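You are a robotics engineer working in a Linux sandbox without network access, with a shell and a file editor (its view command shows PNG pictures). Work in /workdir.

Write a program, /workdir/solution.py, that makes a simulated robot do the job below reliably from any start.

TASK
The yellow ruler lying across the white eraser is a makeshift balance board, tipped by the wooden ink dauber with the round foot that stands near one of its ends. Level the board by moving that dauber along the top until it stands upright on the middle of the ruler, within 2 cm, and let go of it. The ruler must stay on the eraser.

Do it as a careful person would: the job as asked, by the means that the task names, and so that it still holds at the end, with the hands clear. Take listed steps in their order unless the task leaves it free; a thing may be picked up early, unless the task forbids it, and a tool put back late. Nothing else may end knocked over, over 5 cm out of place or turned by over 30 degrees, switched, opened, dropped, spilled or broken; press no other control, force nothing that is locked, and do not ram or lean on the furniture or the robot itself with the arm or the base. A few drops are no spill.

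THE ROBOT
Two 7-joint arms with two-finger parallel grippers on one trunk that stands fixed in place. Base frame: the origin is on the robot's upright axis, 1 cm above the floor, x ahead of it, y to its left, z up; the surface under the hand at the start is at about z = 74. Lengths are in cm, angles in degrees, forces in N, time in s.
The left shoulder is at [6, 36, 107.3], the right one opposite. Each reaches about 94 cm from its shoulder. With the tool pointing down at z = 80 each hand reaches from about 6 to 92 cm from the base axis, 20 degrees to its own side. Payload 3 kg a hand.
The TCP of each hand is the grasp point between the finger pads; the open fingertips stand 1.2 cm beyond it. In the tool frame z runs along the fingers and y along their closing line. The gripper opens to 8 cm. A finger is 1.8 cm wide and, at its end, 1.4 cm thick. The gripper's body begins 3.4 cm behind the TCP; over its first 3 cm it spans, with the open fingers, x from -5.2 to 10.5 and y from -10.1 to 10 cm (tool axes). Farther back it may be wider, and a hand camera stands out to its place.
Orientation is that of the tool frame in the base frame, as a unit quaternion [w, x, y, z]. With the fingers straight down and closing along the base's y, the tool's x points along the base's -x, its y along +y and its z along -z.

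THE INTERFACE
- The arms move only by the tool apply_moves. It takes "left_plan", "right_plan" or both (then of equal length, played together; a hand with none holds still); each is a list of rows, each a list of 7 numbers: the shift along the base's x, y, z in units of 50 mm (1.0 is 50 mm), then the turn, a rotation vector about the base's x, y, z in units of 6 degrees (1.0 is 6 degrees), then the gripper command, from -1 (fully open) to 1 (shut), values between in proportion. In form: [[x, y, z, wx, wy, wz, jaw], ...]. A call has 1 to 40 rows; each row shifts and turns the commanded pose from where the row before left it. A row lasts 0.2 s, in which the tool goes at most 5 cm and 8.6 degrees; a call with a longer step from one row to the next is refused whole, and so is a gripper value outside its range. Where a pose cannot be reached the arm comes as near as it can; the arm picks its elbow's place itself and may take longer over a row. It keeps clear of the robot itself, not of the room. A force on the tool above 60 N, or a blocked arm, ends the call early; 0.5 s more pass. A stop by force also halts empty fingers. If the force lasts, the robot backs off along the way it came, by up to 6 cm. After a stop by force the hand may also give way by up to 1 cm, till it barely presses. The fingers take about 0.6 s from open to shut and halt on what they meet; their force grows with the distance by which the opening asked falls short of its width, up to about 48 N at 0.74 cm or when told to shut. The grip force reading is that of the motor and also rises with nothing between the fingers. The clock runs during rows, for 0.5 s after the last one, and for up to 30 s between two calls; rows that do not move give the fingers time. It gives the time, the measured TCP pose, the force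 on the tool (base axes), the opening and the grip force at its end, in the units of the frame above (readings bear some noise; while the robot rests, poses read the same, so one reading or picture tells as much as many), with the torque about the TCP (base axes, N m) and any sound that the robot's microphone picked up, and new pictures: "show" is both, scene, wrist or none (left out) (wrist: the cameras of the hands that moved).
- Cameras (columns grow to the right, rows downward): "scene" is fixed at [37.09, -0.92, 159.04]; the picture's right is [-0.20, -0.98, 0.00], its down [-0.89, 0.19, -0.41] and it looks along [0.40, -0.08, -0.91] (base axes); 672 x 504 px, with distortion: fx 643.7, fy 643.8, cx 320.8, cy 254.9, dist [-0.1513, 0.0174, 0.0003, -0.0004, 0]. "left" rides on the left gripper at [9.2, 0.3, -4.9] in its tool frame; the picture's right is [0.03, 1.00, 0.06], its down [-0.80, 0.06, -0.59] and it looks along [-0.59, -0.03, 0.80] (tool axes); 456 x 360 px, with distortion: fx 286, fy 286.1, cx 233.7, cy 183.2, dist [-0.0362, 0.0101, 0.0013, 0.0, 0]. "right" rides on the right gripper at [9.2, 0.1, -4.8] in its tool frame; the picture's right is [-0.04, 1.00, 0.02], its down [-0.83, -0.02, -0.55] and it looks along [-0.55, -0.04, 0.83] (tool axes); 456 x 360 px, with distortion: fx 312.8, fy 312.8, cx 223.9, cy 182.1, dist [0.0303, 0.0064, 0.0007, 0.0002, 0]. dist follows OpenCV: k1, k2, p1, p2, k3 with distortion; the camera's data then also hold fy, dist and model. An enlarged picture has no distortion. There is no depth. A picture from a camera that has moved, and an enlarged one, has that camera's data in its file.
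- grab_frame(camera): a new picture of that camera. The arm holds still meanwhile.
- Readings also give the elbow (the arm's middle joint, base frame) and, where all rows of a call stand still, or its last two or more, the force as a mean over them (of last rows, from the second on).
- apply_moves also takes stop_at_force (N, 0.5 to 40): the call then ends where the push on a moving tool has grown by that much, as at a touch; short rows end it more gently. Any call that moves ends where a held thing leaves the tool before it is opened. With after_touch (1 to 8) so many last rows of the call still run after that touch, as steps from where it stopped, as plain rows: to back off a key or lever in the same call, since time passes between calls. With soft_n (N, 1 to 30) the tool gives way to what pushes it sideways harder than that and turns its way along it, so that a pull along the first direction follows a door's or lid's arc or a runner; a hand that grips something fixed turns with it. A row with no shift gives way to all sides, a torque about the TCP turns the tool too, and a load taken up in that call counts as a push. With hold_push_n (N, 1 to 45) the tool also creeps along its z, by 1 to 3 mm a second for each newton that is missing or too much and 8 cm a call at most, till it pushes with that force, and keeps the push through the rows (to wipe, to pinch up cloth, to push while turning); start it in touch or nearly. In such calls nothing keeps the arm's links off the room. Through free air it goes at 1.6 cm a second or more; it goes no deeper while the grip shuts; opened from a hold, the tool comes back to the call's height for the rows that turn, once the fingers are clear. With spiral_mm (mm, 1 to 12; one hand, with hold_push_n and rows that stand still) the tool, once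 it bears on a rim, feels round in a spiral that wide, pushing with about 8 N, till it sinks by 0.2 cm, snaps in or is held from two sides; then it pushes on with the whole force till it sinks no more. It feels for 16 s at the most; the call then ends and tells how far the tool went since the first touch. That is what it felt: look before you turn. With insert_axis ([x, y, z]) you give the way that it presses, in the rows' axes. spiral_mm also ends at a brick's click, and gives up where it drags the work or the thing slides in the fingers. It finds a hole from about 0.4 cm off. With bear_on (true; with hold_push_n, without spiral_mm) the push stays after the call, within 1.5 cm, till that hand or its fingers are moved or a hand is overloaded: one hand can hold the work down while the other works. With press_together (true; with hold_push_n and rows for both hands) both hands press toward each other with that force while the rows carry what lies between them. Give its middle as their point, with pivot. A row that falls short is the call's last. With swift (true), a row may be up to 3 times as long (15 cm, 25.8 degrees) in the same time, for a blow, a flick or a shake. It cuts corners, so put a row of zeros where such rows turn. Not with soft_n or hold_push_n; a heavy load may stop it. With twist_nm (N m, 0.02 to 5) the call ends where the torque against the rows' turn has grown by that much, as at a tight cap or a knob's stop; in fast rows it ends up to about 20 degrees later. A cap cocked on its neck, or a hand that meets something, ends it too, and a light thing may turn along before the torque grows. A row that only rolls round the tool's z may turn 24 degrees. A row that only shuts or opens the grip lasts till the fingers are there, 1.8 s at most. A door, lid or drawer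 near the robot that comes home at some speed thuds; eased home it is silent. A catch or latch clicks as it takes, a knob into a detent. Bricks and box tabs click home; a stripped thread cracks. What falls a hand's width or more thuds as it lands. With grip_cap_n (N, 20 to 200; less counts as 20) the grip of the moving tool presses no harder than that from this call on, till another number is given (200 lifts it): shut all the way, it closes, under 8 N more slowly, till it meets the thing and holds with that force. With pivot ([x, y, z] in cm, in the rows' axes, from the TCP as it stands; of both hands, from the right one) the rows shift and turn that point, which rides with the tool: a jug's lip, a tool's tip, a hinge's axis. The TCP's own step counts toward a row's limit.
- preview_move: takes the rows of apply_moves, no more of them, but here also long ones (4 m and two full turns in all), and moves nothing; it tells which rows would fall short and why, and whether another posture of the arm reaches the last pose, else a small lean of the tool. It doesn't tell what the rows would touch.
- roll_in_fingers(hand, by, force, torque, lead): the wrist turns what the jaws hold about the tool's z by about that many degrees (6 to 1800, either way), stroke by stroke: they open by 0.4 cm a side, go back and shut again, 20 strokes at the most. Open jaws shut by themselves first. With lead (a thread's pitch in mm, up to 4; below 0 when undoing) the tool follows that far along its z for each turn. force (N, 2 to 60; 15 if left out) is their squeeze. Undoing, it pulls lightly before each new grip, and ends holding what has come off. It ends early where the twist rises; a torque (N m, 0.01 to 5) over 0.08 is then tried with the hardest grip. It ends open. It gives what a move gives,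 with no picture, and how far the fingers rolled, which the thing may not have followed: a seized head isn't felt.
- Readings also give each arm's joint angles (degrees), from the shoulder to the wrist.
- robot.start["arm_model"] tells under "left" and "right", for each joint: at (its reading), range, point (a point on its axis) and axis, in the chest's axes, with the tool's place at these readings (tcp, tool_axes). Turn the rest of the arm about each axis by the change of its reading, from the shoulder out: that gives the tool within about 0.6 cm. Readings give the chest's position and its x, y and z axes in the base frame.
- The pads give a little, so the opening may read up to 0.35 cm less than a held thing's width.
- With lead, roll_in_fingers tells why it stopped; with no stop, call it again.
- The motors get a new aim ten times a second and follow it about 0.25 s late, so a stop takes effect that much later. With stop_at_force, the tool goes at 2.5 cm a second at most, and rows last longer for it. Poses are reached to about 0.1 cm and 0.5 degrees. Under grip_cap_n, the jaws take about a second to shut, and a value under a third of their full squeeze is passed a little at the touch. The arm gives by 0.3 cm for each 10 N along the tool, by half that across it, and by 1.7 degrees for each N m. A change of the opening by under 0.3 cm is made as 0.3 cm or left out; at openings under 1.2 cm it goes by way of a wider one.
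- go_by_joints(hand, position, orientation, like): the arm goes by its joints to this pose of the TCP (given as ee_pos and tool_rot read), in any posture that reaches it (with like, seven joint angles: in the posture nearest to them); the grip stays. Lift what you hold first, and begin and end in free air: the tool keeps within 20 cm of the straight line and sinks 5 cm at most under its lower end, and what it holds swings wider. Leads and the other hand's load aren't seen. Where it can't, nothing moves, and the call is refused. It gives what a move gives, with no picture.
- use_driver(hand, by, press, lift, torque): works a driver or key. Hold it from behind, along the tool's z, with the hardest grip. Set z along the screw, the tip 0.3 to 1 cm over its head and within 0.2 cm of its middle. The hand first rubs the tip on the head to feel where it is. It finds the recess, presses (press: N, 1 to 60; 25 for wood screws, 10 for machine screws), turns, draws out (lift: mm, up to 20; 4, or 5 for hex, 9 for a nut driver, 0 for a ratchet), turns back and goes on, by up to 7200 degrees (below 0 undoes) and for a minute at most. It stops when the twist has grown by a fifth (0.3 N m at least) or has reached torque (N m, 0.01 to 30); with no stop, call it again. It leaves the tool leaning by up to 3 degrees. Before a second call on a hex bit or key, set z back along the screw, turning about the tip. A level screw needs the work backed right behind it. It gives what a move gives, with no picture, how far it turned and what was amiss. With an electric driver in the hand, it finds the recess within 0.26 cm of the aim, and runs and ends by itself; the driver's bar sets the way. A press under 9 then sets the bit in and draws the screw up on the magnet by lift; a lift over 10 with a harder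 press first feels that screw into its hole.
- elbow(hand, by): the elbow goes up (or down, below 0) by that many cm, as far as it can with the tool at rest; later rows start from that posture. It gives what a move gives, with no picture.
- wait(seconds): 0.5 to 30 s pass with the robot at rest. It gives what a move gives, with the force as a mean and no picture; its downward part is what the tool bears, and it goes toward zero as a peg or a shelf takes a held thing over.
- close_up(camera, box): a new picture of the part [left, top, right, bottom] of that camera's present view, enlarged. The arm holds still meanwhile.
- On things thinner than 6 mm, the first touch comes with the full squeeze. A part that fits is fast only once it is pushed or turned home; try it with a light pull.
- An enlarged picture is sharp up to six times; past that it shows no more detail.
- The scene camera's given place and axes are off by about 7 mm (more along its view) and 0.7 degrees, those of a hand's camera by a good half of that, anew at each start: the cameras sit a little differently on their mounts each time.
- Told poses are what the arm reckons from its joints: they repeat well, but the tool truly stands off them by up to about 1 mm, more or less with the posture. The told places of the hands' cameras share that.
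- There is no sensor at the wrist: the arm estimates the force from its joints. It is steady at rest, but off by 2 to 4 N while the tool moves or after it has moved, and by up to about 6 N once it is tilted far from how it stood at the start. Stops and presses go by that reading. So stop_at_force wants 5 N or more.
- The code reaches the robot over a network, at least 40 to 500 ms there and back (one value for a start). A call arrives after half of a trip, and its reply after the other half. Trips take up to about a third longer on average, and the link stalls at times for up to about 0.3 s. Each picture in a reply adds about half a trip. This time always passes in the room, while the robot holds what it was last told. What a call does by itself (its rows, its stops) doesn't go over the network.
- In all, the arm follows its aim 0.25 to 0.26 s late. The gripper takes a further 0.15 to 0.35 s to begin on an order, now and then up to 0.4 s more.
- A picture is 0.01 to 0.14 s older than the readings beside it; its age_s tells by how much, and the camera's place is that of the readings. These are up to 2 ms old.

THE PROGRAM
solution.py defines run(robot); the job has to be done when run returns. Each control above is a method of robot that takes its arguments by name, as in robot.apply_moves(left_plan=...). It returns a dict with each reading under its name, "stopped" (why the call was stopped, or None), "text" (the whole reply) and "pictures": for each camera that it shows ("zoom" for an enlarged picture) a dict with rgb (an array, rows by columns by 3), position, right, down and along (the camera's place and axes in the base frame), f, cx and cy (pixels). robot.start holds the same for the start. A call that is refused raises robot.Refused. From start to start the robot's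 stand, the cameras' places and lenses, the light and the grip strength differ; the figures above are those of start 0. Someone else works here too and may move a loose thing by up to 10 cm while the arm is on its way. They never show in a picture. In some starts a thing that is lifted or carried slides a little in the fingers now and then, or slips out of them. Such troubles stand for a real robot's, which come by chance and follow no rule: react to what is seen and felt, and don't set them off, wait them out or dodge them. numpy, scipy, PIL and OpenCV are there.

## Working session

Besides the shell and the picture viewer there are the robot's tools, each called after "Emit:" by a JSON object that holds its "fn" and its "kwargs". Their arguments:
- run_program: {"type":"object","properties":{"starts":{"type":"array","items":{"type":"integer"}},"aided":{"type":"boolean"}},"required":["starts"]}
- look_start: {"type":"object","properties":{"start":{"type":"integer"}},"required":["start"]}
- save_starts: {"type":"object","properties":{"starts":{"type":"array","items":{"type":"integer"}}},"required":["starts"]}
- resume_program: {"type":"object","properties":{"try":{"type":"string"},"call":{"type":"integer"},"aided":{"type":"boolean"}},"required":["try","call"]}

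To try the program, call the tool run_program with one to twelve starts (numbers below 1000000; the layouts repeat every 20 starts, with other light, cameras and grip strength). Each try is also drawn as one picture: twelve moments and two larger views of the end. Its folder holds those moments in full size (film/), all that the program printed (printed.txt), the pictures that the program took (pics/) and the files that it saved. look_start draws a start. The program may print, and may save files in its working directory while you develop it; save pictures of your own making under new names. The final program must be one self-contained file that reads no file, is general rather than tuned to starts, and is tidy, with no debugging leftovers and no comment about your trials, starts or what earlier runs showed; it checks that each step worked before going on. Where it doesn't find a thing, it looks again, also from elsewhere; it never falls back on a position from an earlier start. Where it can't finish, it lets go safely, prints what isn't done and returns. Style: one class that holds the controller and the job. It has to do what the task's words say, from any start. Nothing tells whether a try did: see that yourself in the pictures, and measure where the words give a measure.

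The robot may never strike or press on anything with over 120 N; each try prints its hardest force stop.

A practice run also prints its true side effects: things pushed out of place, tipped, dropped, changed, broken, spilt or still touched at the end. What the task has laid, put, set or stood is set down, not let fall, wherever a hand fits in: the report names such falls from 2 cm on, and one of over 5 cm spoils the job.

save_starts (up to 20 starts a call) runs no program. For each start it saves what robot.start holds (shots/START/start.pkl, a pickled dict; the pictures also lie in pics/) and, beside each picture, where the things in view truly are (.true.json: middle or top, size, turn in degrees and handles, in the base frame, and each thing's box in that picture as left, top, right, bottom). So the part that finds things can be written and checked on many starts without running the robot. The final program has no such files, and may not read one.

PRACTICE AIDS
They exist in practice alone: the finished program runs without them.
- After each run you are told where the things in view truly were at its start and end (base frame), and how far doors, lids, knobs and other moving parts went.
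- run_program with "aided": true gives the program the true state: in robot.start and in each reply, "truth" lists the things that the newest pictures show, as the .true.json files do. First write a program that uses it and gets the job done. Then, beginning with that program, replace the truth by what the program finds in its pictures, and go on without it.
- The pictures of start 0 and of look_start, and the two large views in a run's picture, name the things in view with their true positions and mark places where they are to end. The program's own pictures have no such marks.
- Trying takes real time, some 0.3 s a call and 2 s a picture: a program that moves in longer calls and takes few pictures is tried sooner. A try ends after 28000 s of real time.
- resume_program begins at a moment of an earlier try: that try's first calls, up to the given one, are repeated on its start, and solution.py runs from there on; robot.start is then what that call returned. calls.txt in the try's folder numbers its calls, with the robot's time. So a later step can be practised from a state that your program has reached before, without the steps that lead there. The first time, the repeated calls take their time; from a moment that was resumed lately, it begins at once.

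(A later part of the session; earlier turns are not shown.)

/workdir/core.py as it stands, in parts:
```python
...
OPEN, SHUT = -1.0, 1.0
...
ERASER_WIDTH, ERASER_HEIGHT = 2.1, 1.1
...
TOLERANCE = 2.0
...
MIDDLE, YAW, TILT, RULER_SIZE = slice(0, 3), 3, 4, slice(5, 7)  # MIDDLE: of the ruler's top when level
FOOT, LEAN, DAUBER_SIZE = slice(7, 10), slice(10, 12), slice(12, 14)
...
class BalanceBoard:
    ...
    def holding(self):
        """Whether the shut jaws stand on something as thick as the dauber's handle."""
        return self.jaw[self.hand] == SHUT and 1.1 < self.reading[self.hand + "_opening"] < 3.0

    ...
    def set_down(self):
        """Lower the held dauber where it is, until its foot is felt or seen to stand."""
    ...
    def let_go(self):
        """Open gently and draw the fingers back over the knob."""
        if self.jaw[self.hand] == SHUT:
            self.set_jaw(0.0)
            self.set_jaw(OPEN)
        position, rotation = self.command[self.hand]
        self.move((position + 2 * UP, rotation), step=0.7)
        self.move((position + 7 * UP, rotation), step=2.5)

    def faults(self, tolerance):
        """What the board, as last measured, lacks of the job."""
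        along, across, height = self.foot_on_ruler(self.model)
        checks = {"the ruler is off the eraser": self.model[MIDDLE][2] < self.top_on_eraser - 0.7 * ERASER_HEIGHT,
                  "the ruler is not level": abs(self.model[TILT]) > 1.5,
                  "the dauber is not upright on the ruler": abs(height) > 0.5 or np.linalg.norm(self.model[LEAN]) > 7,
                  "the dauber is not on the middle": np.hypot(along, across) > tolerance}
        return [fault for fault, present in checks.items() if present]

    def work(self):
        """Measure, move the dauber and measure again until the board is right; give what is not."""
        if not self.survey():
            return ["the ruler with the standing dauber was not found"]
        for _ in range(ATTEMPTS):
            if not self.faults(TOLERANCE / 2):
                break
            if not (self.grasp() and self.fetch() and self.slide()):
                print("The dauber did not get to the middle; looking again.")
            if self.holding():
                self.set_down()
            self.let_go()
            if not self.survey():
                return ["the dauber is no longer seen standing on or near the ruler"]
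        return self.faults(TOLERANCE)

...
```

Emit:
{"fn": "run_program", "kwargs": {"starts": [11,8,12,0,1,4], "aided": true}}

```text
start 11: the program ran to its end; ended at 96 s after 50 calls; force stops 0; side effects: none; picture: runs/009_start11/film.png
truly, at the start (base frame, cm): ink dauber middle [71.7, 5.2, 78.4], turned -81.0 degrees; ruler middle [70.3, 17.6, 75.9], turned -83.0 degrees; eraser middle [70.3, 17.7, 75.1], turned 7.0 degrees; crumpled green paper ball middle [77.0, 55.5, 75.9], turned -75.0 degrees
truly, at the end (base frame, cm): ink dauber middle [70.3, 17.7, 79.2], turned -80.0 degrees; ruler middle [70.3, 17.7, 75.8], turned -83.0 degrees; eraser middle [70.3, 17.7, 75.1], turned 7.0 degrees; crumpled green paper ball middle [77.0, 55.5, 75.9], turned -75.0 degrees
truly, parts that move: ink pad lid turns from 0 (shut) to 120 (open) degrees: -0 at the start, -0 to -0 on the way, -0 at the end
case 0
Done: the dauber stands 0.1 cm from the middle and the ruler is level within 0.0 degrees.

start 8: the program ran to its end; ended at 90 s after 50 calls; force stops 0; side effects: none; picture: runs/009_start8/film.png
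truly, at the start (base frame, cm): ink dauber middle [71.0, -16.6, 79.4], turned -95.0 degrees; ruler middle [72.3, -3.8, 77.0], turned -96.0 degrees; eraser middle [72.3, -3.7, 76.2], turned -6.0 degrees; crumpled green paper ball middle [83.2, 34.9, 76.9], turned -70.0 degrees
truly, at the end (base frame, cm): ink dauber middle [72.3, -3.8, 80.3], turned -95.0 degrees; ruler middle [72.3, -3.8, 76.9], turned -96.0 degrees; crumpled green paper ball middle [83.2, 34.9, 76.9], turned -70.0 degrees
truly, parts that move: ink pad lid turns from 0 (shut) to 120 (open) degrees: -0 at the start, -0 to -0 on the way, -0 at the end
case 1
Done: the dauber stands 0.1 cm from the middle and the ruler is level within 0.1 degrees.

start 12: the program ran to its end; ended at 89 s after 56 calls; force stops 0; side effects: none; picture: runs/009_start12/film.png
truly, at the start (base frame, cm): ink dauber middle [69.6, -16.4, 79.4], turned -94.0 degrees; ruler middle [70.5, -4.0, 76.9], turned -94.0 degrees; eraser middle [70.5, -3.9, 76.1], turned -4.0 degrees; wooden plaque middle [77.2, -39.7, 75.8], turned -119.0 degrees; cotton swab middle [95.8, 22.6, 79.2], turned -135.0 degrees; cotton swab middle [96.1, 21.8, 79.2], turned -44.0 degrees; cotton swab middle [96.4, 21.5, 79.6], turned -19.0 degrees; cotton swab middle [96.0, 22.4, 79.2], turned -17.0 degrees; cotton swab middle [96.3, 21.8, 79.2], turned -88.0 degrees; cotton swab middle [96.4, 22.2, 79.3], turned -103.0 degrees; cotton swab middle [96.7, 21.5, 79.1], turned -127.0 degrees; cotton swab middle [96.6, 22.2, 79.2], turned -101.0 degrees; cotton swab middle [96.5, 23.0, 79.2], turned -22.0 degrees; cotton swab middle [96.9, 21.5, 79.2], turned -74.0 degrees; cotton swab middle [97.2, 22.4, 79.2],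 turned -27.0 degrees; red paper vase middle [96.7, 22.0, 77.7], turned -77.0 degrees
truly, at the end (base frame, cm): ink dauber middle [70.5, -3.9, 80.2], turned -95.0 degrees; ruler middle [70.5, -3.9, 76.8], turned -94.0 degrees; wooden plaque middle [77.2, -39.7, 75.8], turned -119.0 degrees; wooden plaque middle [78.6, -53.0, 75.8], turned -118.0 degrees
truly, parts that move: ink pad lid turns from 0 (shut) to 120 (open) degrees: -0 at the start, -0 to -0 on the way, -0 at the end
case 2
Done: the dauber stands 0.1 cm from the middle and the ruler is level within 0.1 degrees.

start 0: the program ran to its end; ended at 102 s after 64 calls; force stops 0; side effects: none; picture: runs/009_start0/film.png
truly, at the start (base frame, cm): ink dauber middle [73.2, -19.8, 77.8], turned -94.0 degrees; ruler middle [74.6, -7.3, 75.3], turned -96.0 degrees; eraser middle [74.6, -7.3, 74.6], turned -6.0 degrees; wooden plaque middle [85.7, -39.1, 74.2], turned -109.0 degrees; wooden plaque middle [81.8, -61.2, 74.2], turned -92.0 degrees
truly, at the end (base frame, cm): ink dauber middle [74.6, -7.2, 78.7], turned -93.0 degrees; ruler middle [74.6, -7.2, 75.3], turned -96.0 degrees
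truly, parts that move: ink pad lid turns from 0 (shut) to 120 (open) degrees: -0 at the start, -0 to -0 on the way, -0 at the end
case 3
The dauber did not get to the middle; looking again.
Done: the dauber stands 0.0 cm from the middle and the ruler is level within 0.1 degrees.

start 1: the program ran to its end; ended at 109 s after 60 calls; force stops 0; side effects: none; picture: runs/009_start1/film.png
truly, at the start (base frame, cm): ink dauber middle [69.3, -12.2, 79.6], turned -92.0 degrees; ruler middle [70.2, 0.3, 77.1], turned -94.0 degrees; eraser middle [70.2, 0.3, 76.3], turned -4.0 degrees; wooden plaque middle [81.0, -32.7, 76.0], turned -101.0 degrees; crumpled green paper ball middle [80.0, 39.4, 77.1], turned -114.0 degrees; cotton swab middle [94.4, 20.8, 79.6], turned -73.0 degrees; cotton swab middle [94.8, 20.3, 79.5], turned -156.0 degrees; cotton swab middle [95.1, 20.9, 79.6], turned -130.0 degrees; cotton swab middle [95.3, 20.5, 79.3], turned -90.0 degrees; cotton swab middle [95.3, 20.8, 79.3], turned -116.0 degrees; cotton swab middle [95.5, 20.9, 79.6], turned -144.0 degrees; bone folder middle [92.9, -24.9, 76.1], turned 7.0 degrees; red paper vase middle [95.1, 20.7, 78.0], turned -106.0 degrees; wooden plaque middle [80.4, -49.1, 76.0], turned -97.0 degrees; lilac blossom paper middle [95.9, 8.5, 75.9], its own corners [[100.1, 15.8, 75.8], [99.0, 0.8, 75.8], [99.0, 0.8, 75.8], [100.0, 15.8, 75.8]], 51% lying open
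truly, at the end (base frame, cm): ink dauber middle [70.1, 0.4, 80.4], turned -92.0 degrees; ruler middle [70.2, 0.3, 77.0], turned -94.0 degrees; crumpled green paper ball middle [80.0, 39.4, 77.1], turned -114.0 degrees; wooden plaque middle [80.4, -49.1, 76.0], turned -97.0 degrees; wooden plaque middle [81.0, -32.7, 76.0], turned -101.0 degrees
truly, parts that move: ink pad lid turns from 0 (shut) to 120 (open) degrees: -0 at the start, -0 to -0 on the way, -0 at the end
case 4
The dauber did not get to the middle; looking again.
Done: the dauber stands 0.2 cm from the middle and the ruler is level within 0.1 degrees.

start 4: the program ran to its end; ended at 99 s after 66 calls; force stops 0; side effects: none; picture: runs/009_start4/film.png
truly, at the start (base frame, cm): ink dauber middle [69.3, -7.1, 79.6], turned -94.0 degrees; ruler middle [70.0, 5.2, 77.1], turned -94.0 degrees; eraser middle [70.0, 5.3, 76.3], turned -4.0 degrees; wooden plaque middle [80.3, -27.7, 76.0], turned -68.0 degrees; wooden plaque middle [79.0, -45.0, 76.0], turned -75.0 degrees; crumpled green paper ball middle [82.0, 41.6, 77.1], turned -149.0 degrees
truly, at the end (base frame, cm): ink dauber middle [70.2, 5.2, 80.4], turned -93.0 degrees; ruler middle [70.0, 5.2, 77.0], turned -94.0 degrees; wooden plaque middle [79.0, -45.0, 76.0], turned -75.0 degrees; crumpled green paper ball middle [82.0, 41.6, 77.1], turned -149.0 degrees; wooden plaque middle [80.3, -27.7, 76.0], turned -68.0 degrees
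case 5
The dauber did not get to the middle; looking again.
Done: the dauber stands 0.0 cm from the middle and the ruler is level within 0.3 degrees.
```

```bash
cd /workdir && for s in 0 1 4; do echo "== $s"; grep -v '^   agree' runs/009_start$s/trace.txt | cut -c1-200 | head -14; grep -n -A8 staged runs/009_start$s/trace.txt | cut -c1-160; done
```

```text
== 0
case 3
3 t=6.0 overview -> True right stop=None op=8.0 F=[0.0, -0.8, -0.1]
7 t=11.7 refine -> True right stop=None op=8.0 F=[2.2, 0.3, -1.1] mid=[74.53 -7.29 75.38] tilt=-4.3 foot=[-12.39   0.02  -0.03] lean=[ 4.2 -0.4]
staged
30 t=48.4 refine -> False right stop=None op=8.0 F=[1.4, 0.9, 0.3] mid=[74.53 -7.29 75.38] tilt=-4.3 foot=[-12.39   0.02  -0.03] lean=[ 4.2 -0.4]
30 t=48.4 grasp -> False right stop=None op=8.0 F=[1.4, 0.9, 0.3] mid=[74.53 -7.29 75.38] tilt=-4.3 foot=[-12.39   0.02  -0.03] lean=[ 4.2 -0.4]
34 t=54.3 overview -> True right stop=None op=8.0 F=[-0.5, -1.0, 0.9] mid=[74.53 -7.29 75.38] tilt=-4.3 foot=[-12.39   0.02  -0.03] lean=[ 4.2 -0.4]
38 t=59.9 refine -> True right stop=None op=8.0 F=[2.3, 0.6, -0.2] mid=[74.57 -7.27 75.48] tilt=-4.4 foot=[-8.6  -0.12 -0.03] lean=[ 4.2 -0.4]
40 t=62.5 refine -> True right stop=None op=8.0 F=[-0.2, 0.7, 1.7] mid=[74.56 -7.27 75.46] tilt=-4.3 foot=[-8.6  -0.13 -0.04] lean=[ 4.1 -0.5]
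42 t=66.0 refine -> True right stop=None op=8.0 F=[1.8, 1.0, 0.5] mid=[74.56 -7.26 75.37] tilt=-4.3 foot=[-8.62 -0.12 -0.02] lean=[ 4.2 -0.5]
45 t=72.3 track -> True right stop=None op=2.25 F=[1.7, 1.1, 0.5] mid=[74.55 -7.24 75.37] tilt=-4.3 foot=[-8.64 -0.14 -0.03] lean=[ 3.4 -0.4]
45 t=72.3 grasp -> True right stop=None op=2.25 F=[1.7, 1.1, 0.5] mid=[74.55 -7.24 75.37] tilt=-4.3 foot=[-8.64 -0.14 -0.03] lean=[ 3.4 -0.4]
47 t=75.5 track -> True right stop=None op=2.25 F=[1.4, -0.9, -0.2] mid=[74.56 -7.24 75.37] tilt=-0.3 foot=[-5.48 -0.06 -0.02] lean=[ 1.4 -0.1]
49 t=78.7 track -> True right stop=None op=2.25 F=[0.9, -0.9, 0.5] mid=[74.58 -7.24 75.37] tilt=0.1 foot=[-2.28 -0.02  0.2 ] lean=[0.1 0.1]
8:staged
9-   agree [1. 1.]
10-   agree [1. 1.]
11-   agree [1. 1.]
12-   agree [0.88 0.01]
13-30 t=48.4 refine -> False right stop=None op=8.0 F=[1.4, 0.9, 0.3] mid=[74.53 -7.29 75.38] tilt=-4.3 foot=[-12.39   0.02  -0.03] lean=[ 4.2 -0.4]
14-30 t=48.4 grasp -> False right stop=None op=8.0 F=[1.4, 0.9, 0.3] mid=[74.53 -7.29 75.38] tilt=-4.3 foot=[-12.39   0.02  -0.03] lean=[ 4.2 -0.4]
15-   agree [1. 1.]
16-34 t=54.3 overview -> True right stop=None op=8.0 F=[-0.5, -1.0, 0.9] mid=[74.53 -7.29 75.38] tilt=-4.3 foot=[-12.39   0.02  -0.03] lean=[ 4.2 -0.4]
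== 1
case 4
3 t=5.4 overview -> True right stop=None op=7.99 F=[1.1, -0.6, -0.1]
7 t=11.3 refine -> True right stop=None op=7.99 F=[0.8, 1.0, 0.4] mid=[70.25  0.26 77.54] tilt=-4.3 foot=[-12.26  -0.02  -0.03] lean=[ 4.3 -0.2]
staged
30 t=53.6 refine -> False right stop=None op=7.96 F=[-0.4, -0.3, -1.2] mid=[70.25  0.26 77.54] tilt=-4.3 foot=[-12.26  -0.02  -0.03] lean=[ 4.3 -0.2]
30 t=53.6 grasp -> False right stop=None op=7.96 F=[-0.4, -0.3, -1.2] mid=[70.25  0.26 77.54] tilt=-4.3 foot=[-12.26  -0.02  -0.03] lean=[ 4.3 -0.2]
34 t=59.7 overview -> True right stop=None op=7.96 F=[2.3, -0.6, -1.9] mid=[70.25  0.26 77.54] tilt=-4.3 foot=[-12.26  -0.02  -0.03] lean=[ 4.3 -0.2]
38 t=65.8 refine -> True right stop=None op=7.96 F=[-0.3, 1.0, 0.6] mid=[70.24  0.26 77.45] tilt=-0.0 foot=[-12.92   4.89  -1.4 ] lean=[-0.1 -0. ]
40 t=68.6 refine -> True right stop=None op=7.96 F=[1.3, 0.4, 0.1] mid=[70.2   0.29 77.27] tilt=-0.0 foot=[-12.9    4.88  -1.41] lean=[-0.2 -0.2]
42 t=72.4 refine -> True right stop=None op=7.96 F=[-0.2, -0.1, 1.6] mid=[70.21  0.33 77.07] tilt=0.1 foot=[-12.94   4.92  -1.38] lean=[-0.2 -0.1]
45 t=80.0 track -> True right stop=None op=2.25 F=[-0.1, -0.4, 1.7] mid=[70.2   0.34 77.07] tilt=-0.0 foot=[-12.8    4.92  -1.36] lean=[-0.5  0.3]
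45 t=80.0 grasp -> True right stop=None op=2.25 F=[-0.1, -0.4, 1.7] mid=[70.2   0.34 77.07] tilt=-0.0 foot=[-12.8    4.92  -1.36] lean=[-0.5  0.3]
47 t=85.0 track -> True right stop=None op=2.25 F=[-0.7, -0.6, -0.3] mid=[70.26  0.33 77.07] tilt=0.1 foot=[0.15 0.19 1.5 ] lean=[ 0.2 -0.1]
47 t=85.0 slide -> True right stop=None op=2.25 F=[-0.7, -0.6, -0.3] mid=[70.26  0.33 77.07] tilt=0.1 foot=[0.15 0.19 1.5 ] lean=[ 0.2 -0.1]
8:staged
9-   agree [1. 1.]
10-   agree [1. 1.]
11-   agree [0.97 1.  ]
12-   agree [0.27 0.07]
13-30 t=53.6 refine -> False right stop=None op=7.96 F=[-0.4, -0.3, -1.2] mid=[70.25  0.26 77.54] tilt=-4.3 foot=[-12.26  -0.02  -0.03] lean=[ 4.3 -0.2]
14-30 t=53.6 grasp -> False right stop=None op=7.96 F=[-0.4, -0.3, -1.2] mid=[70.25  0.26 77.54] tilt=-4.3 foot=[-12.26  -0.02  -0.03] lean=[ 4.3 -0.2]
15-   agree [1. 1.]
16-34 t=59.7 overview -> True right stop=None op=7.96 F=[2.3, -0.6, -1.9] mid=[70.25  0.26 77.54] tilt=-4.3 foot=[-12.26  -0.02  -0.03] lean=[ 4.3 -0.2]
== 4
case 5
3 t=5.4 overview -> True right stop=None op=8.0 F=[0.1, -1.1, -0.3]
7 t=10.4 refine -> True right stop=None op=8.0 F=[0.1, 0.1, 1.1] mid=[70.16  5.34 77.15] tilt=-4.3 foot=[-12.21  -0.02  -0.02] lean=[ 4.3 -0.6]
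staged
30 t=44.8 refine -> False right stop=None op=8.0 F=[-0.1, 0.1, 1.9] mid=[70.16  5.34 77.15] tilt=-4.3 foot=[-12.21  -0.02  -0.02] lean=[ 4.3 -0.6]
30 t=44.8 grasp -> False right stop=None op=8.0 F=[-0.1, 0.1, 1.9] mid=[70.16  5.34 77.15] tilt=-4.3 foot=[-12.21  -0.02  -0.02] lean=[ 4.3 -0.6]
34 t=50.1 overview -> True right stop=None op=8.0 F=[1.2, -1.5, 0.7] mid=[70.16  5.34 77.15] tilt=-4.3 foot=[-12.21  -0.02  -0.02] lean=[ 4.3 -0.6]
38 t=55.4 refine -> True right stop=None op=8.0 F=[-0.3, -1.1, 0.9] mid=[70.14  5.32 77.12] tilt=-4.3 foot=[-1.108e+01  5.000e-02 -1.000e-02] lean=[ 4.4 -0.5]
40 t=57.7 refine -> True right stop=None op=8.0 F=[-0.8, -0.5, 0.3] mid=[70.17  5.24 77.48] tilt=-4.3 foot=[-11.02   0.03  -0.03] lean=[ 4.3 -0.6]
42 t=60.9 refine -> True right stop=None op=8.0 F=[1.1, -0.2, 1.9] mid=[70.17  5.23 77.5 ] tilt=-4.3 foot=[-11.01   0.03  -0.03] lean=[ 4.4 -0.5]
45 t=67.9 track -> True right stop=None op=2.26 F=[-0.5, -0.6, 0.7] mid=[70.15  5.24 77.5 ] tilt=-4.3 foot=[-11.03   0.    -0.05] lean=[ 3.9 -0.6]
45 t=67.9 grasp -> True right stop=None op=2.26 F=[-0.5, -0.6, 0.7] mid=[70.15  5.24 77.5 ] tilt=-4.3 foot=[-11.03   0.    -0.05] lean=[ 3.9 -0.6]
47 t=70.9 track -> True right stop=None op=2.26 F=[0.1, -2.0, -0.4] mid=[70.14  5.3  77.5 ] tilt=-2.1 foot=[-7.97 -0.09 -0.02] lean=[ 2.5 -0.5]
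49 t=73.8 track -> True right stop=None op=2.26 F=[0.0, 0.4, 0.8] mid=[70.12  5.3  77.5 ] tilt=-0.6 foot=[-4.84 -0.13 -0.04] lean=[ 1.  -0.1]
8:staged
9-   agree [1. 1.]
10-   agree [1. 1.]
11-   agree [1. 1.]
12-   agree [0.96 0.03]
13-30 t=44.8 refine -> False right stop=None op=8.0 F=[-0.1, 0.1, 1.9] mid=[70.16  5.34 77.15] tilt=-4.3 foot=[-12.21  -0.02  -0.02] lean=[ 4.3 -0.6]
14-30 t=44.8 grasp -> False right stop=None op=8.0 F=[-0.1, 0.1, 1.9] mid=[70.16  5.34 77.15] tilt=-4.3 foot=[-12.21  -0.02  -0.02] lean=[ 4.3 -0.6]
15-   agree [1.   0.99]
16-34 t=50.1 overview -> True right stop=None op=8.0 F=[1.2, -1.5, 0.7] mid=[70.16  5.34 77.15] tilt=-4.3 foot=[-12.21  -0.02  -0.02] lean=[ 4.3 -0.6]
```

View /workdir/runs/009_start4/film.png

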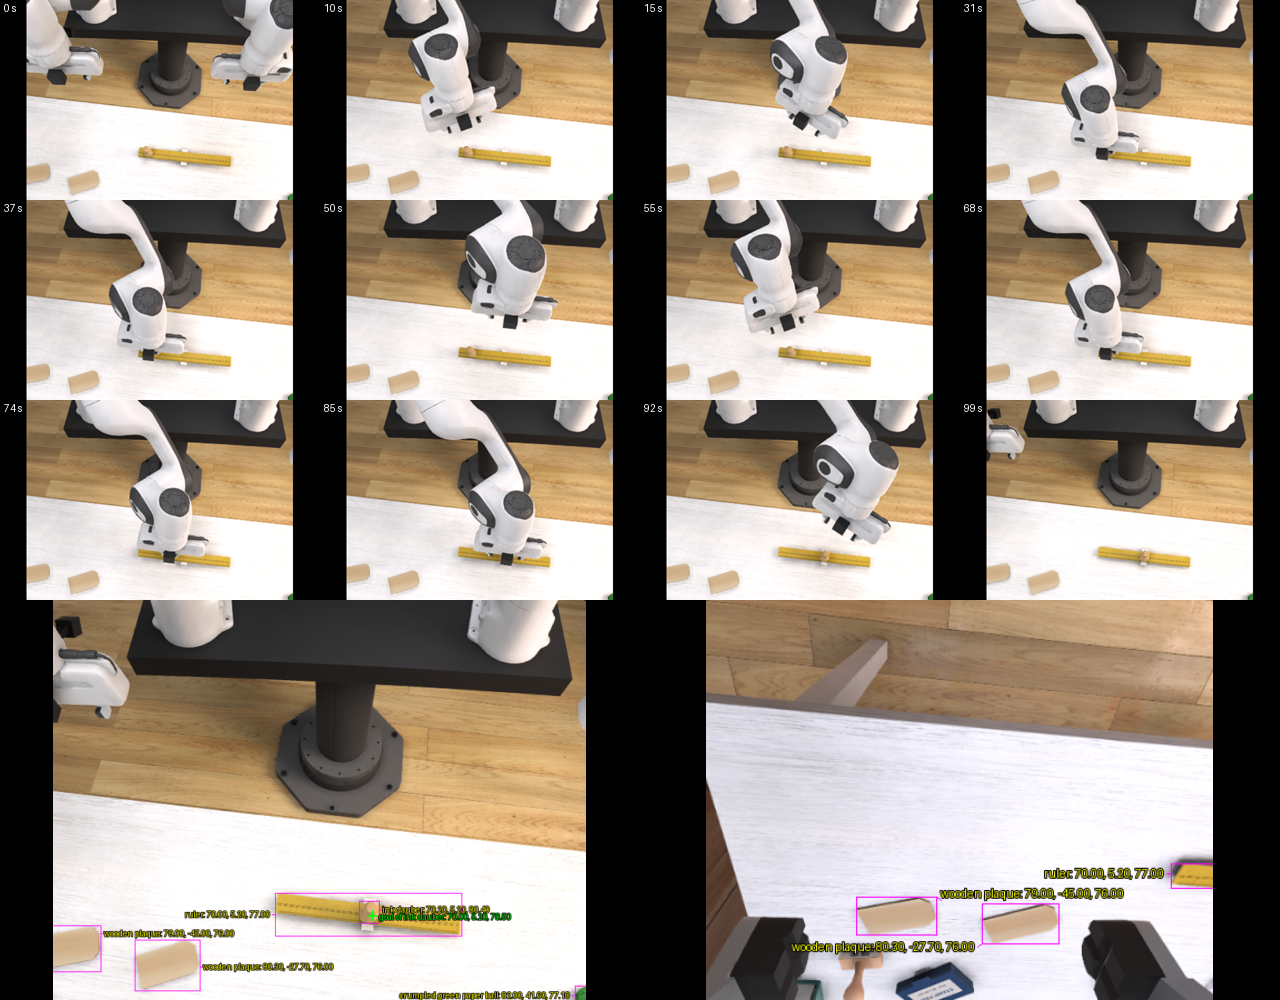

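```bash
cd /workdir && python3 - <<'EOF'
s=open('core.py').read()
old='''        """Open gently and draw the fingers back over the knob."""
        if self.jaw[self.hand] == SHUT:
'''
new='''        """Set a held dauber down, open gently and draw the fingers back over the knob."""
        if self.holding():
            self.set_down()
        if self.jaw[self.hand] == SHUT:
'''
assert old in s; s=s.replace(old,new)
old='''            if self.holding():
                self.set_down()
            self.let_go()
'''
assert old in s; s=s.replace(old,'''            self.let_go()
''')
old='''    def faults(self, tolerance):'''
new='''    def ruler_fallen(self):
        return self.model[MIDDLE][2] < self.top_on_eraser - 0.7 * ERASER_HEIGHT

    def faults(self, tolerance):'''
assert old in s; s=s.replace(old,new)
old='''"the ruler is off the eraser": self.model[MIDDLE][2] < self.top_on_eraser - 0.7 * ERASER_HEIGHT,'''
assert old in s; s=s.replace(old,'''"the ruler is off the eraser": self.ruler_fallen(),''')
old='''            if not self.faults(TOLERANCE / 2):'''
assert old in s; s=s.replace(old,'''            if self.ruler_fallen() or not self.faults(TOLERANCE / 2):''')
open('core.py','w').write(s)
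EOF
cat > mis3.py <<'EOF'


def _mischief(job, out):
    """Spoil the program's own first guesses, to test the search code."""
    key = int(round(abs(job.robot.start["left_ee_pos"][1]) * 100)) % 6
    out.append(f"case {key}")
    print("case", key)
    find, track = job.find_ruler, job.track
    state = {"n": 0, "t": 0}
    def f(view):
        state["n"] += 1
        m = find(view)
        out.append(f"find {state['n']} {None if m is None else m[:4].round(1)}")
        if key == 3 or (key == 2 and state["n"] <= 2): return None
        if state["n"] == 1 and key in (0, 1, 5):
            d = {0: [0, 10, 0], 1: [10, 0, 0], 5: [-7, -7, 0]}[key]
            m[MIDDLE] += d; m[FOOT] += d
            if key == 5: m[YAW] += 30
        return m
    def t():
        state["t"] += 1
        if key == 4 and state["t"] == 3:
            job.robot.apply_moves(**{job.hand + "_plan": [[0, 0, 0, 0, 0, 0, 3]]})
        return track()
    job.find_ruler, job.track = f, t
EOF
cat core.py tail.py mis3.py > solution.py
```

```text
(no output)
```

Emit:
{"fn": "run_program", "kwargs": {"starts": [11,8,12,0,5,4], "aided": true}}

```text
start 11: the program ran to its end; ended at 63 s after 37 calls; force stops 0; side effects: none; picture: runs/010_start11/film.png
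truly, at the start (base frame, cm): ink dauber middle [71.7, 5.2, 78.4], turned -81.0 degrees; ruler middle [70.3, 17.6, 75.9], turned -83.0 degrees; eraser middle [70.3, 17.7, 75.1], turned 7.0 degrees; crumpled green paper ball middle [77.0, 55.5, 75.9], turned -75.0 degrees
truly, at the end (base frame, cm): ink dauber middle [70.3, 17.6, 79.2], turned -81.0 degrees; ruler middle [70.3, 17.7, 75.8], turned -83.0 degrees; eraser middle [70.3, 17.7, 75.1], turned 7.0 degrees; crumpled green paper ball middle [77.0, 55.5, 75.9], turned -75.0 degrees
truly, parts that move: ink pad lid turns from 0 (shut) to 120 (open) degrees: -0 at the start, -0 to -0 on the way, -0 at the end
case 0
Done: the dauber stands 0.2 cm from the middle and the ruler is level within 0.3 degrees.

start 8: the program ran to its end; ended at 59 s after 37 calls; force stops 0; side effects: none; picture: runs/010_start8/film.png
truly, at the start (base frame, cm): ink dauber middle [71.0, -16.6, 79.4], turned -95.0 degrees; ruler middle [72.3, -3.8, 77.0], turned -96.0 degrees; eraser middle [72.3, -3.7, 76.2], turned -6.0 degrees; crumpled green paper ball middle [83.2, 34.9, 76.9], turned -70.0 degrees
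truly, at the end (base frame, cm): ink dauber middle [72.3, -3.9, 80.3], turned -95.0 degrees; ruler middle [72.3, -3.8, 76.9], turned -96.0 degrees; crumpled green paper ball middle [83.2, 34.9, 76.9], turned -70.0 degrees
truly, parts that move: ink pad lid turns from 0 (shut) to 120 (open) degrees: -0 at the start, -0 to -0 on the way, -0 at the end
case 1
Done: the dauber stands 0.1 cm from the middle and the ruler is level within 0.0 degrees.

start 12: the program ran to its end; ended at 61 s after 40 calls; force stops 0; side effects: none; picture: runs/010_start12/film.png
truly, at the start (base frame, cm): ink dauber middle [69.6, -16.4, 79.4], turned -94.0 degrees; ruler middle [70.5, -4.0, 76.9], turned -94.0 degrees; eraser middle [70.5, -3.9, 76.1], turned -4.0 degrees; wooden plaque middle [77.2, -39.7, 75.8], turned -119.0 degrees; cotton swab middle [95.8, 22.6, 79.2], turned -135.0 degrees; cotton swab middle [96.1, 21.8, 79.2], turned -44.0 degrees; cotton swab middle [96.4, 21.5, 79.6], turned -19.0 degrees; cotton swab middle [96.0, 22.4, 79.2], turned -17.0 degrees; cotton swab middle [96.3, 21.8, 79.2], turned -88.0 degrees; cotton swab middle [96.4, 22.2, 79.3], turned -103.0 degrees; cotton swab middle [96.7, 21.5, 79.1], turned -127.0 degrees; cotton swab middle [96.6, 22.2, 79.2], turned -101.0 degrees; cotton swab middle [96.5, 23.0, 79.2], turned -22.0 degrees; cotton swab middle [96.9, 21.5, 79.2], turned -74.0 degrees; cotton swab middle [97.2, 22.4, 79.2], turned -27.0 degrees; red paper vase middle [96.7, 22.0, 77.7], turned -77.0 degrees
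truly, at the end (base frame, cm): ink dauber middle [70.6, -3.8, 80.2], turned -95.0 degrees; ruler middle [70.5, -3.9, 76.8], turned -94.0 degrees; wooden plaque middle [77.2, -39.7, 75.8], turned -119.0 degrees; wooden plaque middle [78.6, -53.0, 75.8], turned -118.0 degrees
truly, parts that move: ink pad lid turns from 0 (shut) to 120 (open) degrees: -0 at the start, -0 to -0 on the way, -0 at the end
case 2
Done: the dauber stands 0.3 cm from the middle and the ruler is level within 0.2 degrees.

start 0: the program ran to its end; ended at 40 s after 24 calls; force stops 0; side effects: none; picture: runs/010_start0/film.png
truly, at the start (base frame, cm): ink dauber middle [73.2, -19.8, 77.8], turned -94.0 degrees; ruler middle [74.6, -7.3, 75.3], turned -96.0 degrees; eraser middle [74.6, -7.3, 74.6], turned -6.0 degrees; wooden plaque middle [85.7, -39.1, 74.2], turned -109.0 degrees; wooden plaque middle [81.8, -61.2, 74.2], turned -92.0 degrees
truly, at the end (base frame, cm): ink dauber middle [73.2, -19.8, 77.8], turned -94.0 degrees; ruler middle [74.6, -7.3, 75.3], turned -96.0 degrees
case 3
Not done: the ruler with the standing dauber was not found.

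start 5: the program ran to its end; ended at 45 s after 27 calls; force stops 0; side effects: none; picture: runs/010_start5/film.png
truly, at the start (base frame, cm): ink dauber middle [70.3, 0.5, 78.1], turned -85.0 degrees; ruler middle [69.2, 13.5, 75.6], turned -85.0 degrees; eraser middle [69.2, 13.5, 74.9], turned 5.0 degrees; wooden plaque middle [85.4, -13.9, 74.5], turned -65.0 degrees; wooden plaque middle [87.1, -29.6, 74.5], turned -92.0 degrees; bone folder middle [90.1, -2.0, 74.6], turned -14.0 degrees
truly, at the end (base frame, cm): ink dauber middle [69.8, 6.7, 78.5], turned -85.0 degrees; ruler middle [69.2, 13.5, 75.6], turned -85.0 degrees; eraser middle [69.2, 13.5, 74.9], turned 5.0 degrees; crumpled green paper ball middle [80.8, 52.5, 75.6], turned -70.0 degrees
truly, parts that move: ink pad lid turns from 0 (shut) to 120 (open) degrees: -0 at the start, -0 to -0 on the way, -0 at the end
case 4
Not done: a call was refused (3 is not a number from -1 to 1).

start 4: the program ran to its end; ended at 59 s after 39 calls; force stops 0; side effects: none; picture: runs/010_start4/film.png
truly, at the start (base frame, cm): ink dauber middle [69.3, -7.1, 79.6], turned -94.0 degrees; ruler middle [70.0, 5.2, 77.1], turned -94.0 degrees; eraser middle [70.0, 5.3, 76.3], turned -4.0 degrees; wooden plaque middle [80.3, -27.7, 76.0], turned -68.0 degrees; wooden plaque middle [79.0, -45.0, 76.0], turned -75.0 degrees; crumpled green paper ball middle [82.0, 41.6, 77.1], turned -149.0 degrees
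truly, at the end (base frame, cm): ink dauber middle [70.0, 5.1, 80.4], turned -94.0 degrees; ruler middle [70.0, 5.3, 77.0], turned -94.0 degrees; wooden plaque middle [79.0, -45.0, 76.0], turned -75.0 degrees; crumpled green paper ball middle [82.0, 41.6, 77.1], turned -149.0 degrees; wooden plaque middle [80.3, -27.7, 76.0], turned -68.0 degrees
case 5
Done: the dauber stands 0.2 cm from the middle and the ruler is level within 0.0 degrees.
```

```bash
cd /workdir && cat core.py tail.py > solution.py
```

```text
(no output)
```

Emit:
{"fn": "run_program", "kwargs": {"starts": [2040,3141,4242,5343,6446,7549,8650,9753,10856,11958,13059,14167]}}

```text
start 2040: the program ran to its end; ended at 56 s after 35 calls; force stops 0; side effects: none; picture: runs/011_start2040/film.png
truly, at the start (base frame, cm): ink dauber middle [73.2, -20.7, 77.7], turned -95.0 degrees; ruler middle [74.6, -7.3, 75.3], turned -96.0 degrees; eraser middle [74.6, -7.3, 74.6], turned -6.0 degrees; crumpled green paper ball middle [85.3, 33.0, 75.3], turned -95.0 degrees; wooden plaque middle [85.7, -39.1, 74.2], turned -109.0 degrees
truly, at the end (base frame, cm): ink dauber middle [74.6, -7.2, 78.7], turned -95.0 degrees; ruler middle [74.6, -7.3, 75.3], turned -96.0 degrees
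Done: the dauber stands 0.2 cm from the middle and the ruler is level within 0.3 degrees.

start 3141: the program ran to its end; ended at 74 s after 35 calls; force stops 0; side effects: none; picture: runs/011_start3141/film.png
truly, at the start (base frame, cm): ink dauber middle [69.3, -12.2, 79.6], turned -94.0 degrees; ruler middle [70.2, 0.3, 77.1], turned -94.0 degrees; crumpled green paper ball middle [80.0, 39.4, 77.1], turned -114.0 degrees; eraser middle [70.2, 0.3, 76.3], turned -4.0 degrees; cotton swab middle [94.5, 20.3, 80.0], turned -48.0 degrees; cotton swab middle [94.4, 20.8, 79.6], turned -73.0 degrees; cotton swab middle [94.6, 21.7, 79.6], turned -164.0 degrees; cotton swab middle [94.7, 21.4, 79.6], turned -46.0 degrees; cotton swab middle [94.6, 20.7, 79.6], turned -117.0 degrees; cotton swab middle [94.9, 21.1, 79.7], turned -132.0 degrees; cotton swab middle [94.9, 20.2, 79.5], turned -156.0 degrees; cotton swab middle [95.1, 20.9, 79.6], turned -130.0 degrees; cotton swab middle [95.0, 20.1, 79.6], turned -104.0 degrees; cotton swab middle [95.4, 21.7, 79.6], turned -51.0 degrees; cotton swab middle [95.2, 20.6, 79.5], turned -85.0 degrees; cotton swab middle [95.3, 20.7, 79.3], turned -116.0 degrees
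truly, at the end (base frame, cm): ink dauber middle [70.2, 0.2, 80.4], turned -94.0 degrees; ruler middle [70.2, 0.3, 77.0], turned -94.0 degrees; crumpled green paper ball middle [80.0, 39.4, 77.1], turned -114.0 degrees; wooden plaque middle [80.3, -49.1, 76.0], turned -97.0 degrees; wooden plaque middle [81.0, -32.8, 76.0], turned -101.0 degrees
truly, parts that move: ink pad lid turns from 0 (shut) to 120 (open) degrees: -0 at the start, -0 to -0 on the way, -0 at the end
Done: the dauber stands 0.1 cm from the middle and the ruler is level within 0.1 degrees.

start 4242: the program ran to its end; ended at 55 s after 35 calls; force stops 0; side effects: none; picture: runs/011_start4242/film.png
truly, at the start (base frame, cm): ink dauber middle [69.8, -3.1, 78.2], turned -85.0 degrees; ruler middle [69.2, 9.5, 75.8], turned -87.0 degrees; eraser middle [69.2, 9.5, 75.0], turned 3.0 degrees; wooden plaque middle [85.1, -22.3, 74.6], turned -139.0 degrees; wooden plaque middle [85.4, -39.0, 74.6], turned -106.0 degrees; bone folder middle [92.1, -12.3, 74.7], turned -27.0 degrees
truly, at the end (base frame, cm): ink dauber middle [69.1, 9.5, 79.1], turned -85.0 degrees; ruler middle [69.2, 9.5, 75.7], turned -87.0 degrees; crumpled green paper ball middle [81.6, 53.7, 75.7], turned -104.0 degrees
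truly, parts that move: ink pad lid turns from 0 (shut) to 120 (open) degrees: -0 at the start, -0 to -0 on the way, -0 at the end
Done: the dauber stands 0.0 cm from the middle and the ruler is level within 0.2 degrees.

start 5343: the program ran to its end; ended at 61 s after 35 calls; force stops 0; side effects: none; picture: runs/011_start5343/film.png
truly, at the start (base frame, cm): ink dauber middle [67.8, -13.9, 78.8], turned -97.0 degrees; ruler middle [69.2, -1.2, 76.4], turned -97.0 degrees; eraser middle [69.2, -1.2, 75.6], turned -7.0 degrees; wooden plaque middle [76.9, -32.9, 75.2], turned -55.0 degrees; crumpled green paper ball middle [82.2, 35.0, 76.3], turned -152.0 degrees; lilac blossom paper middle [95.3, 5.8, 75.2], its own corners [[99.7, 12.8, 75.1], [98.0, -2.1, 75.1], [98.0, -2.1, 75.1], [99.7, 12.8, 75.1]], 51% lying open; bone folder middle [83.1, -19.5, 75.3], turned -66.0 degrees; cotton swab middle [98.3, 25.9, 78.9], turned -58.0 degrees; cotton swab middle [98.3, 26.3, 78.5], turned -83.0 degrees; cotton swab middle [98.6, 25.7, 78.4], turned -166.0 degrees; cotton swab middle [98.5, 26.2, 78.5], turned -127.0 degrees; wooden plaque middle [76.8, -50.3, 75.2], turned -102.0 degrees; cotton swab middle [98.6, 26.8, 78.5], turned -56.0 degrees; cotton swab middle [98.9, 26.2, 78.5], turned -140.0 degrees; cotton swab middle [98.6, 27.0, 78.5], turned -174.0 degrees; cotton swab middle [99.0, 25.8, 78.3], turned -100.0 degrees
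truly, at the end (base frame, cm): ink dauber middle [69.3, -1.2, 79.7], turned -97.0 degrees; ruler middle [69.2, -1.2, 76.3], turned -97.0 degrees; wooden plaque middle [76.9, -32.9, 75.2], turned -55.0 degrees; wooden plaque middle [76.8, -50.3, 75.2], turned -102.0 degrees; crumpled green paper ball middle [82.2, 35.0, 76.3], turned -152.0 degrees; crumpled pink paper ball middle [76.6, -62.6, 76.3], turned -37.0 degrees
truly, parts that move: ink pad lid turns from 0 (shut) to 120 (open) degrees: -0 at the start, -0 to -0 on the way, -0 at the end
Done: the dauber stands 0.1 cm from the middle and the ruler is level within 0.0 degrees.

start 6446: the program ran to its end; ended at 59 s after 35 calls; force stops 0; side effects: none; picture: runs/011_start6446/film.png
truly, at the start (base frame, cm): ink dauber middle [70.1, -6.4, 78.6], turned -88.0 degrees; ruler middle [70.1, 6.2, 76.2], turned -90.0 degrees; crumpled green paper ball middle [83.4, 41.0, 76.1], turned -101.0 degrees; eraser middle [70.1, 6.2, 75.4], turned 0.0 degrees; wooden plaque middle [88.5, -23.1, 75.0], turned -86.0 degrees; wooden plaque middle [81.5, -42.6, 75.0], turned -80.0 degrees; bone folder middle [91.0, -11.3, 75.1], turned -55.0 degrees
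truly, at the end (base frame, cm): ink dauber middle [69.9, 6.0, 79.5], turned -88.0 degrees; ruler middle [70.1, 6.2, 76.1], turned -90.0 degrees; wooden plaque middle [81.5, -42.6, 75.0], turned -80.0 degrees; crumpled pink paper ball middle [80.6, -53.7, 76.3], turned -40.0 degrees; crumpled green paper ball middle [83.4, 41.0, 76.1], turned -101.0 degrees
Done: the dauber stands 0.3 cm from the middle and the ruler is level within 0.3 degrees.

start 7549: the program ran to its end; ended at 54 s after 35 calls; force stops 0; side effects: none; picture: runs/011_start7549/film.png
truly, at the start (base frame, cm): ink dauber middle [73.6, -4.1, 79.2], turned -81.0 degrees; ruler middle [73.2, 8.9, 76.8], turned -88.0 degrees; eraser middle [73.2, 8.9, 76.0], turned 2.0 degrees; wooden plaque middle [89.5, -17.6, 75.6], turned -101.0 degrees; wooden plaque middle [88.4, -39.7, 75.6], turned -43.0 degrees
truly, at the end (base frame, cm): ink dauber middle [73.2, 8.9, 80.1], turned -81.0 degrees; ruler middle [73.2, 8.9, 76.7], turned -88.0 degrees
truly, parts that move: ink pad lid turns from 0 (shut) to 120 (open) degrees: -0 at the start, -0 to -0 on the way, -0 at the end
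Done: the dauber stands 0.1 cm from the middle and the ruler is level within 0.0 degrees.

start 8650: the program ran to its end; ended at 75 s after 40 calls; force stops 0; side effects: none; picture: runs/011_start8650/film.png
truly, at the start (base frame, cm): ink dauber middle [68.7, -14.2, 79.2], turned -93.0 degrees; ruler middle [69.6, -1.5, 76.7], turned -94.0 degrees; eraser middle [69.6, -1.4, 76.0], turned -4.0 degrees; wooden plaque middle [79.7, -36.8, 75.6], turned -56.0 degrees; wooden plaque middle [76.6, -49.0, 75.6], turned -152.0 degrees; bone folder middle [91.1, -28.1, 75.7], turned 16.0 degrees
truly, at the end (base frame, cm): ink dauber middle [69.6, -1.4, 80.1], turned -93.0 degrees; ruler middle [69.6, -1.5, 76.7], turned -94.0 degrees; wooden plaque middle [76.6, -49.0, 75.6], turned -152.0 degrees; wooden plaque middle [79.7, -36.8, 75.6], turned -56.0 degrees
Done: the dauber stands 0.1 cm from the middle and the ruler is level within 0.1 degrees.

start 9753: the program ran to its end; ended at 58 s after 35 calls; force stops 0; side effects: none; picture: runs/011_start9753/film.png
truly, at the start (base frame, cm): ink dauber middle [73.1, -0.7, 78.1], turned -82.0 degrees; ruler middle [72.3, 12.0, 75.6], turned -86.0 degrees; wooden plaque middle [86.0, -22.1, 74.5], turned -142.0 degrees; eraser middle [72.3, 12.0, 74.8], turned 4.0 degrees; bone folder middle [93.7, -12.0, 74.6], turned -51.0 degrees; crumpled green paper ball middle [79.1, 57.5, 75.6], turned -78.0 degrees
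truly, at the end (base frame, cm): ink dauber middle [72.2, 11.9, 78.9], turned -82.0 degrees; ruler middle [72.3, 12.0, 75.5], turned -86.0 degrees; crumpled green paper ball middle [79.1, 57.5, 75.6], turned -78.0 degrees
truly, parts that move: ink pad lid turns from 0 (shut) to 120 (open) degrees: -0 at the start, -0 to -0 on the way, -0 at the end
Done: the dauber stands 0.1 cm from the middle and the ruler is level within 0.0 degrees.

start 10856: the program ran to its end; ended at 58 s after 35 calls; force stops 0; side effects: none; picture: runs/011_start10856/film.png
truly, at the start (base frame, cm): ink dauber middle [72.2, -17.4, 78.2], turned -95.0 degrees; ruler middle [73.1, -4.4, 75.7], turned -94.0 degrees; eraser middle [73.1, -4.4, 75.0], turned -4.0 degrees; crumpled green paper ball middle [85.1, 35.8, 75.7], turned -147.0 degrees
truly, at the end (base frame, cm): ink dauber middle [73.1, -4.4, 79.1], turned -95.0 degrees; ruler middle [73.1, -4.4, 75.7], turned -94.0 degrees
truly, parts that move: ink pad lid turns from 0 (shut) to 120 (open) degrees: -0 at the start, -0 to -0 on the way, -0 at the end
Done: the dauber stands 0.2 cm from the middle and the ruler is level within 0.2 degrees.

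start 11958: the program ran to its end; ended at 60 s after 35 calls; force stops 0; side effects: none; picture: runs/011_start11958/film.png
truly, at the start (base frame, cm): ink dauber middle [71.9, -8.1, 77.8], turned -90.0 degrees; ruler middle [72.0, 5.1, 75.4], turned -90.0 degrees; wooden plaque middle [85.1, -28.2, 74.3], turned -79.0 degrees; eraser middle [72.0, 5.1, 74.6], turned 0.0 degrees; bone folder middle [88.6, -11.2, 74.4], turned -24.0 degrees; wooden plaque middle [85.1, -42.1, 74.3], turned -85.0 degrees
truly, at the end (base frame, cm): ink dauber middle [71.6, 5.1, 78.7], turned -90.0 degrees; ruler middle [72.0, 5.1, 75.3], turned -90.0 degrees; crumpled green paper ball middle [82.3, 49.9, 75.4], turned -145.0 degrees
truly, parts that move: ink pad lid turns from 0 (shut) to 120 (open) degrees: -0 at the start, -0 to -0 on the way, -0 at the end
Done: the dauber stands 0.2 cm from the middle and the ruler is level within 0.0 degrees.

start 13059: the program ran to its end; ended at 52 s after 35 calls; force stops 0; side effects: none; picture: runs/011_start13059/film.png
truly, at the start (base frame, cm): ink dauber middle [71.5, -5.9, 77.9], turned -88.0 degrees; ruler middle [71.1, 6.5, 75.4], turned -88.0 degrees; eraser middle [71.1, 6.5, 74.6], turned 2.0 degrees; bone folder middle [87.9, -8.2, 74.4], turned 12.0 degrees
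truly, at the end (base frame, cm): ink dauber middle [71.1, 6.5, 78.7], turned -88.0 degrees; ruler middle [71.1, 6.5, 75.3], turned -88.0 degrees
truly, parts that move: ink pad lid turns from 0 (shut) to 120 (open) degrees: -0 at the start, -0 to -0 on the way, -0 at the end
Done: the dauber stands 0.0 cm from the middle and the ruler is level within 0.2 degrees.

start 14167: the program ran to its end; ended at 56 s after 35 calls; force stops 0; side effects: none; picture: runs/011_start14167/film.png
truly, at the start (base frame, cm): ink dauber middle [71.0, -9.8, 79.1], turned -88.0 degrees; ruler middle [70.9, 3.0, 76.6], turned -89.0 degrees; eraser middle [70.9, 3.1, 75.8], turned 1.0 degrees; crumpled green paper ball middle [81.4, 38.4, 76.6], turned -83.0 degrees; wooden plaque middle [83.0, -26.7, 75.5], turned -87.0 degrees; cotton swab middle [96.2, 28.4, 79.3], turned -106.0 degrees; cotton swab middle [96.5, 28.4, 79.3], turned 13.0 degrees; cotton swab middle [96.6, 29.1, 79.3], turned 8.0 degrees; cotton swab middle [96.9, 27.8, 79.3], turned -15.0 degrees; cotton swab middle [97.0, 27.9, 79.3], turned -58.0 degrees; cotton swab middle [97.1, 29.3, 79.3], turned -8.0 degrees; cotton swab middle [97.6, 27.9, 79.2], turned -98.0 degrees; red paper vase middle [97.3, 28.4, 77.6], turned -48.0 degrees; wooden plaque middle [84.3, -44.2, 75.5], turned -115.0 degrees
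truly, at the end (base frame, cm): ink dauber middle [71.0, 3.1, 79.9], turned -88.0 degrees; ruler middle [70.9, 3.1, 76.5], turned -89.0 degrees; crumpled green paper ball middle [81.4, 38.4, 76.6], turned -83.0 degrees
truly, parts that move: ink pad lid turns from 0 (shut) to 120 (open) degrees: -0 at the start, -0 to -0 on the way, -0 at the end
Done: the dauber stands 0.2 cm from the middle and the ruler is level within 0.3 degrees.
```

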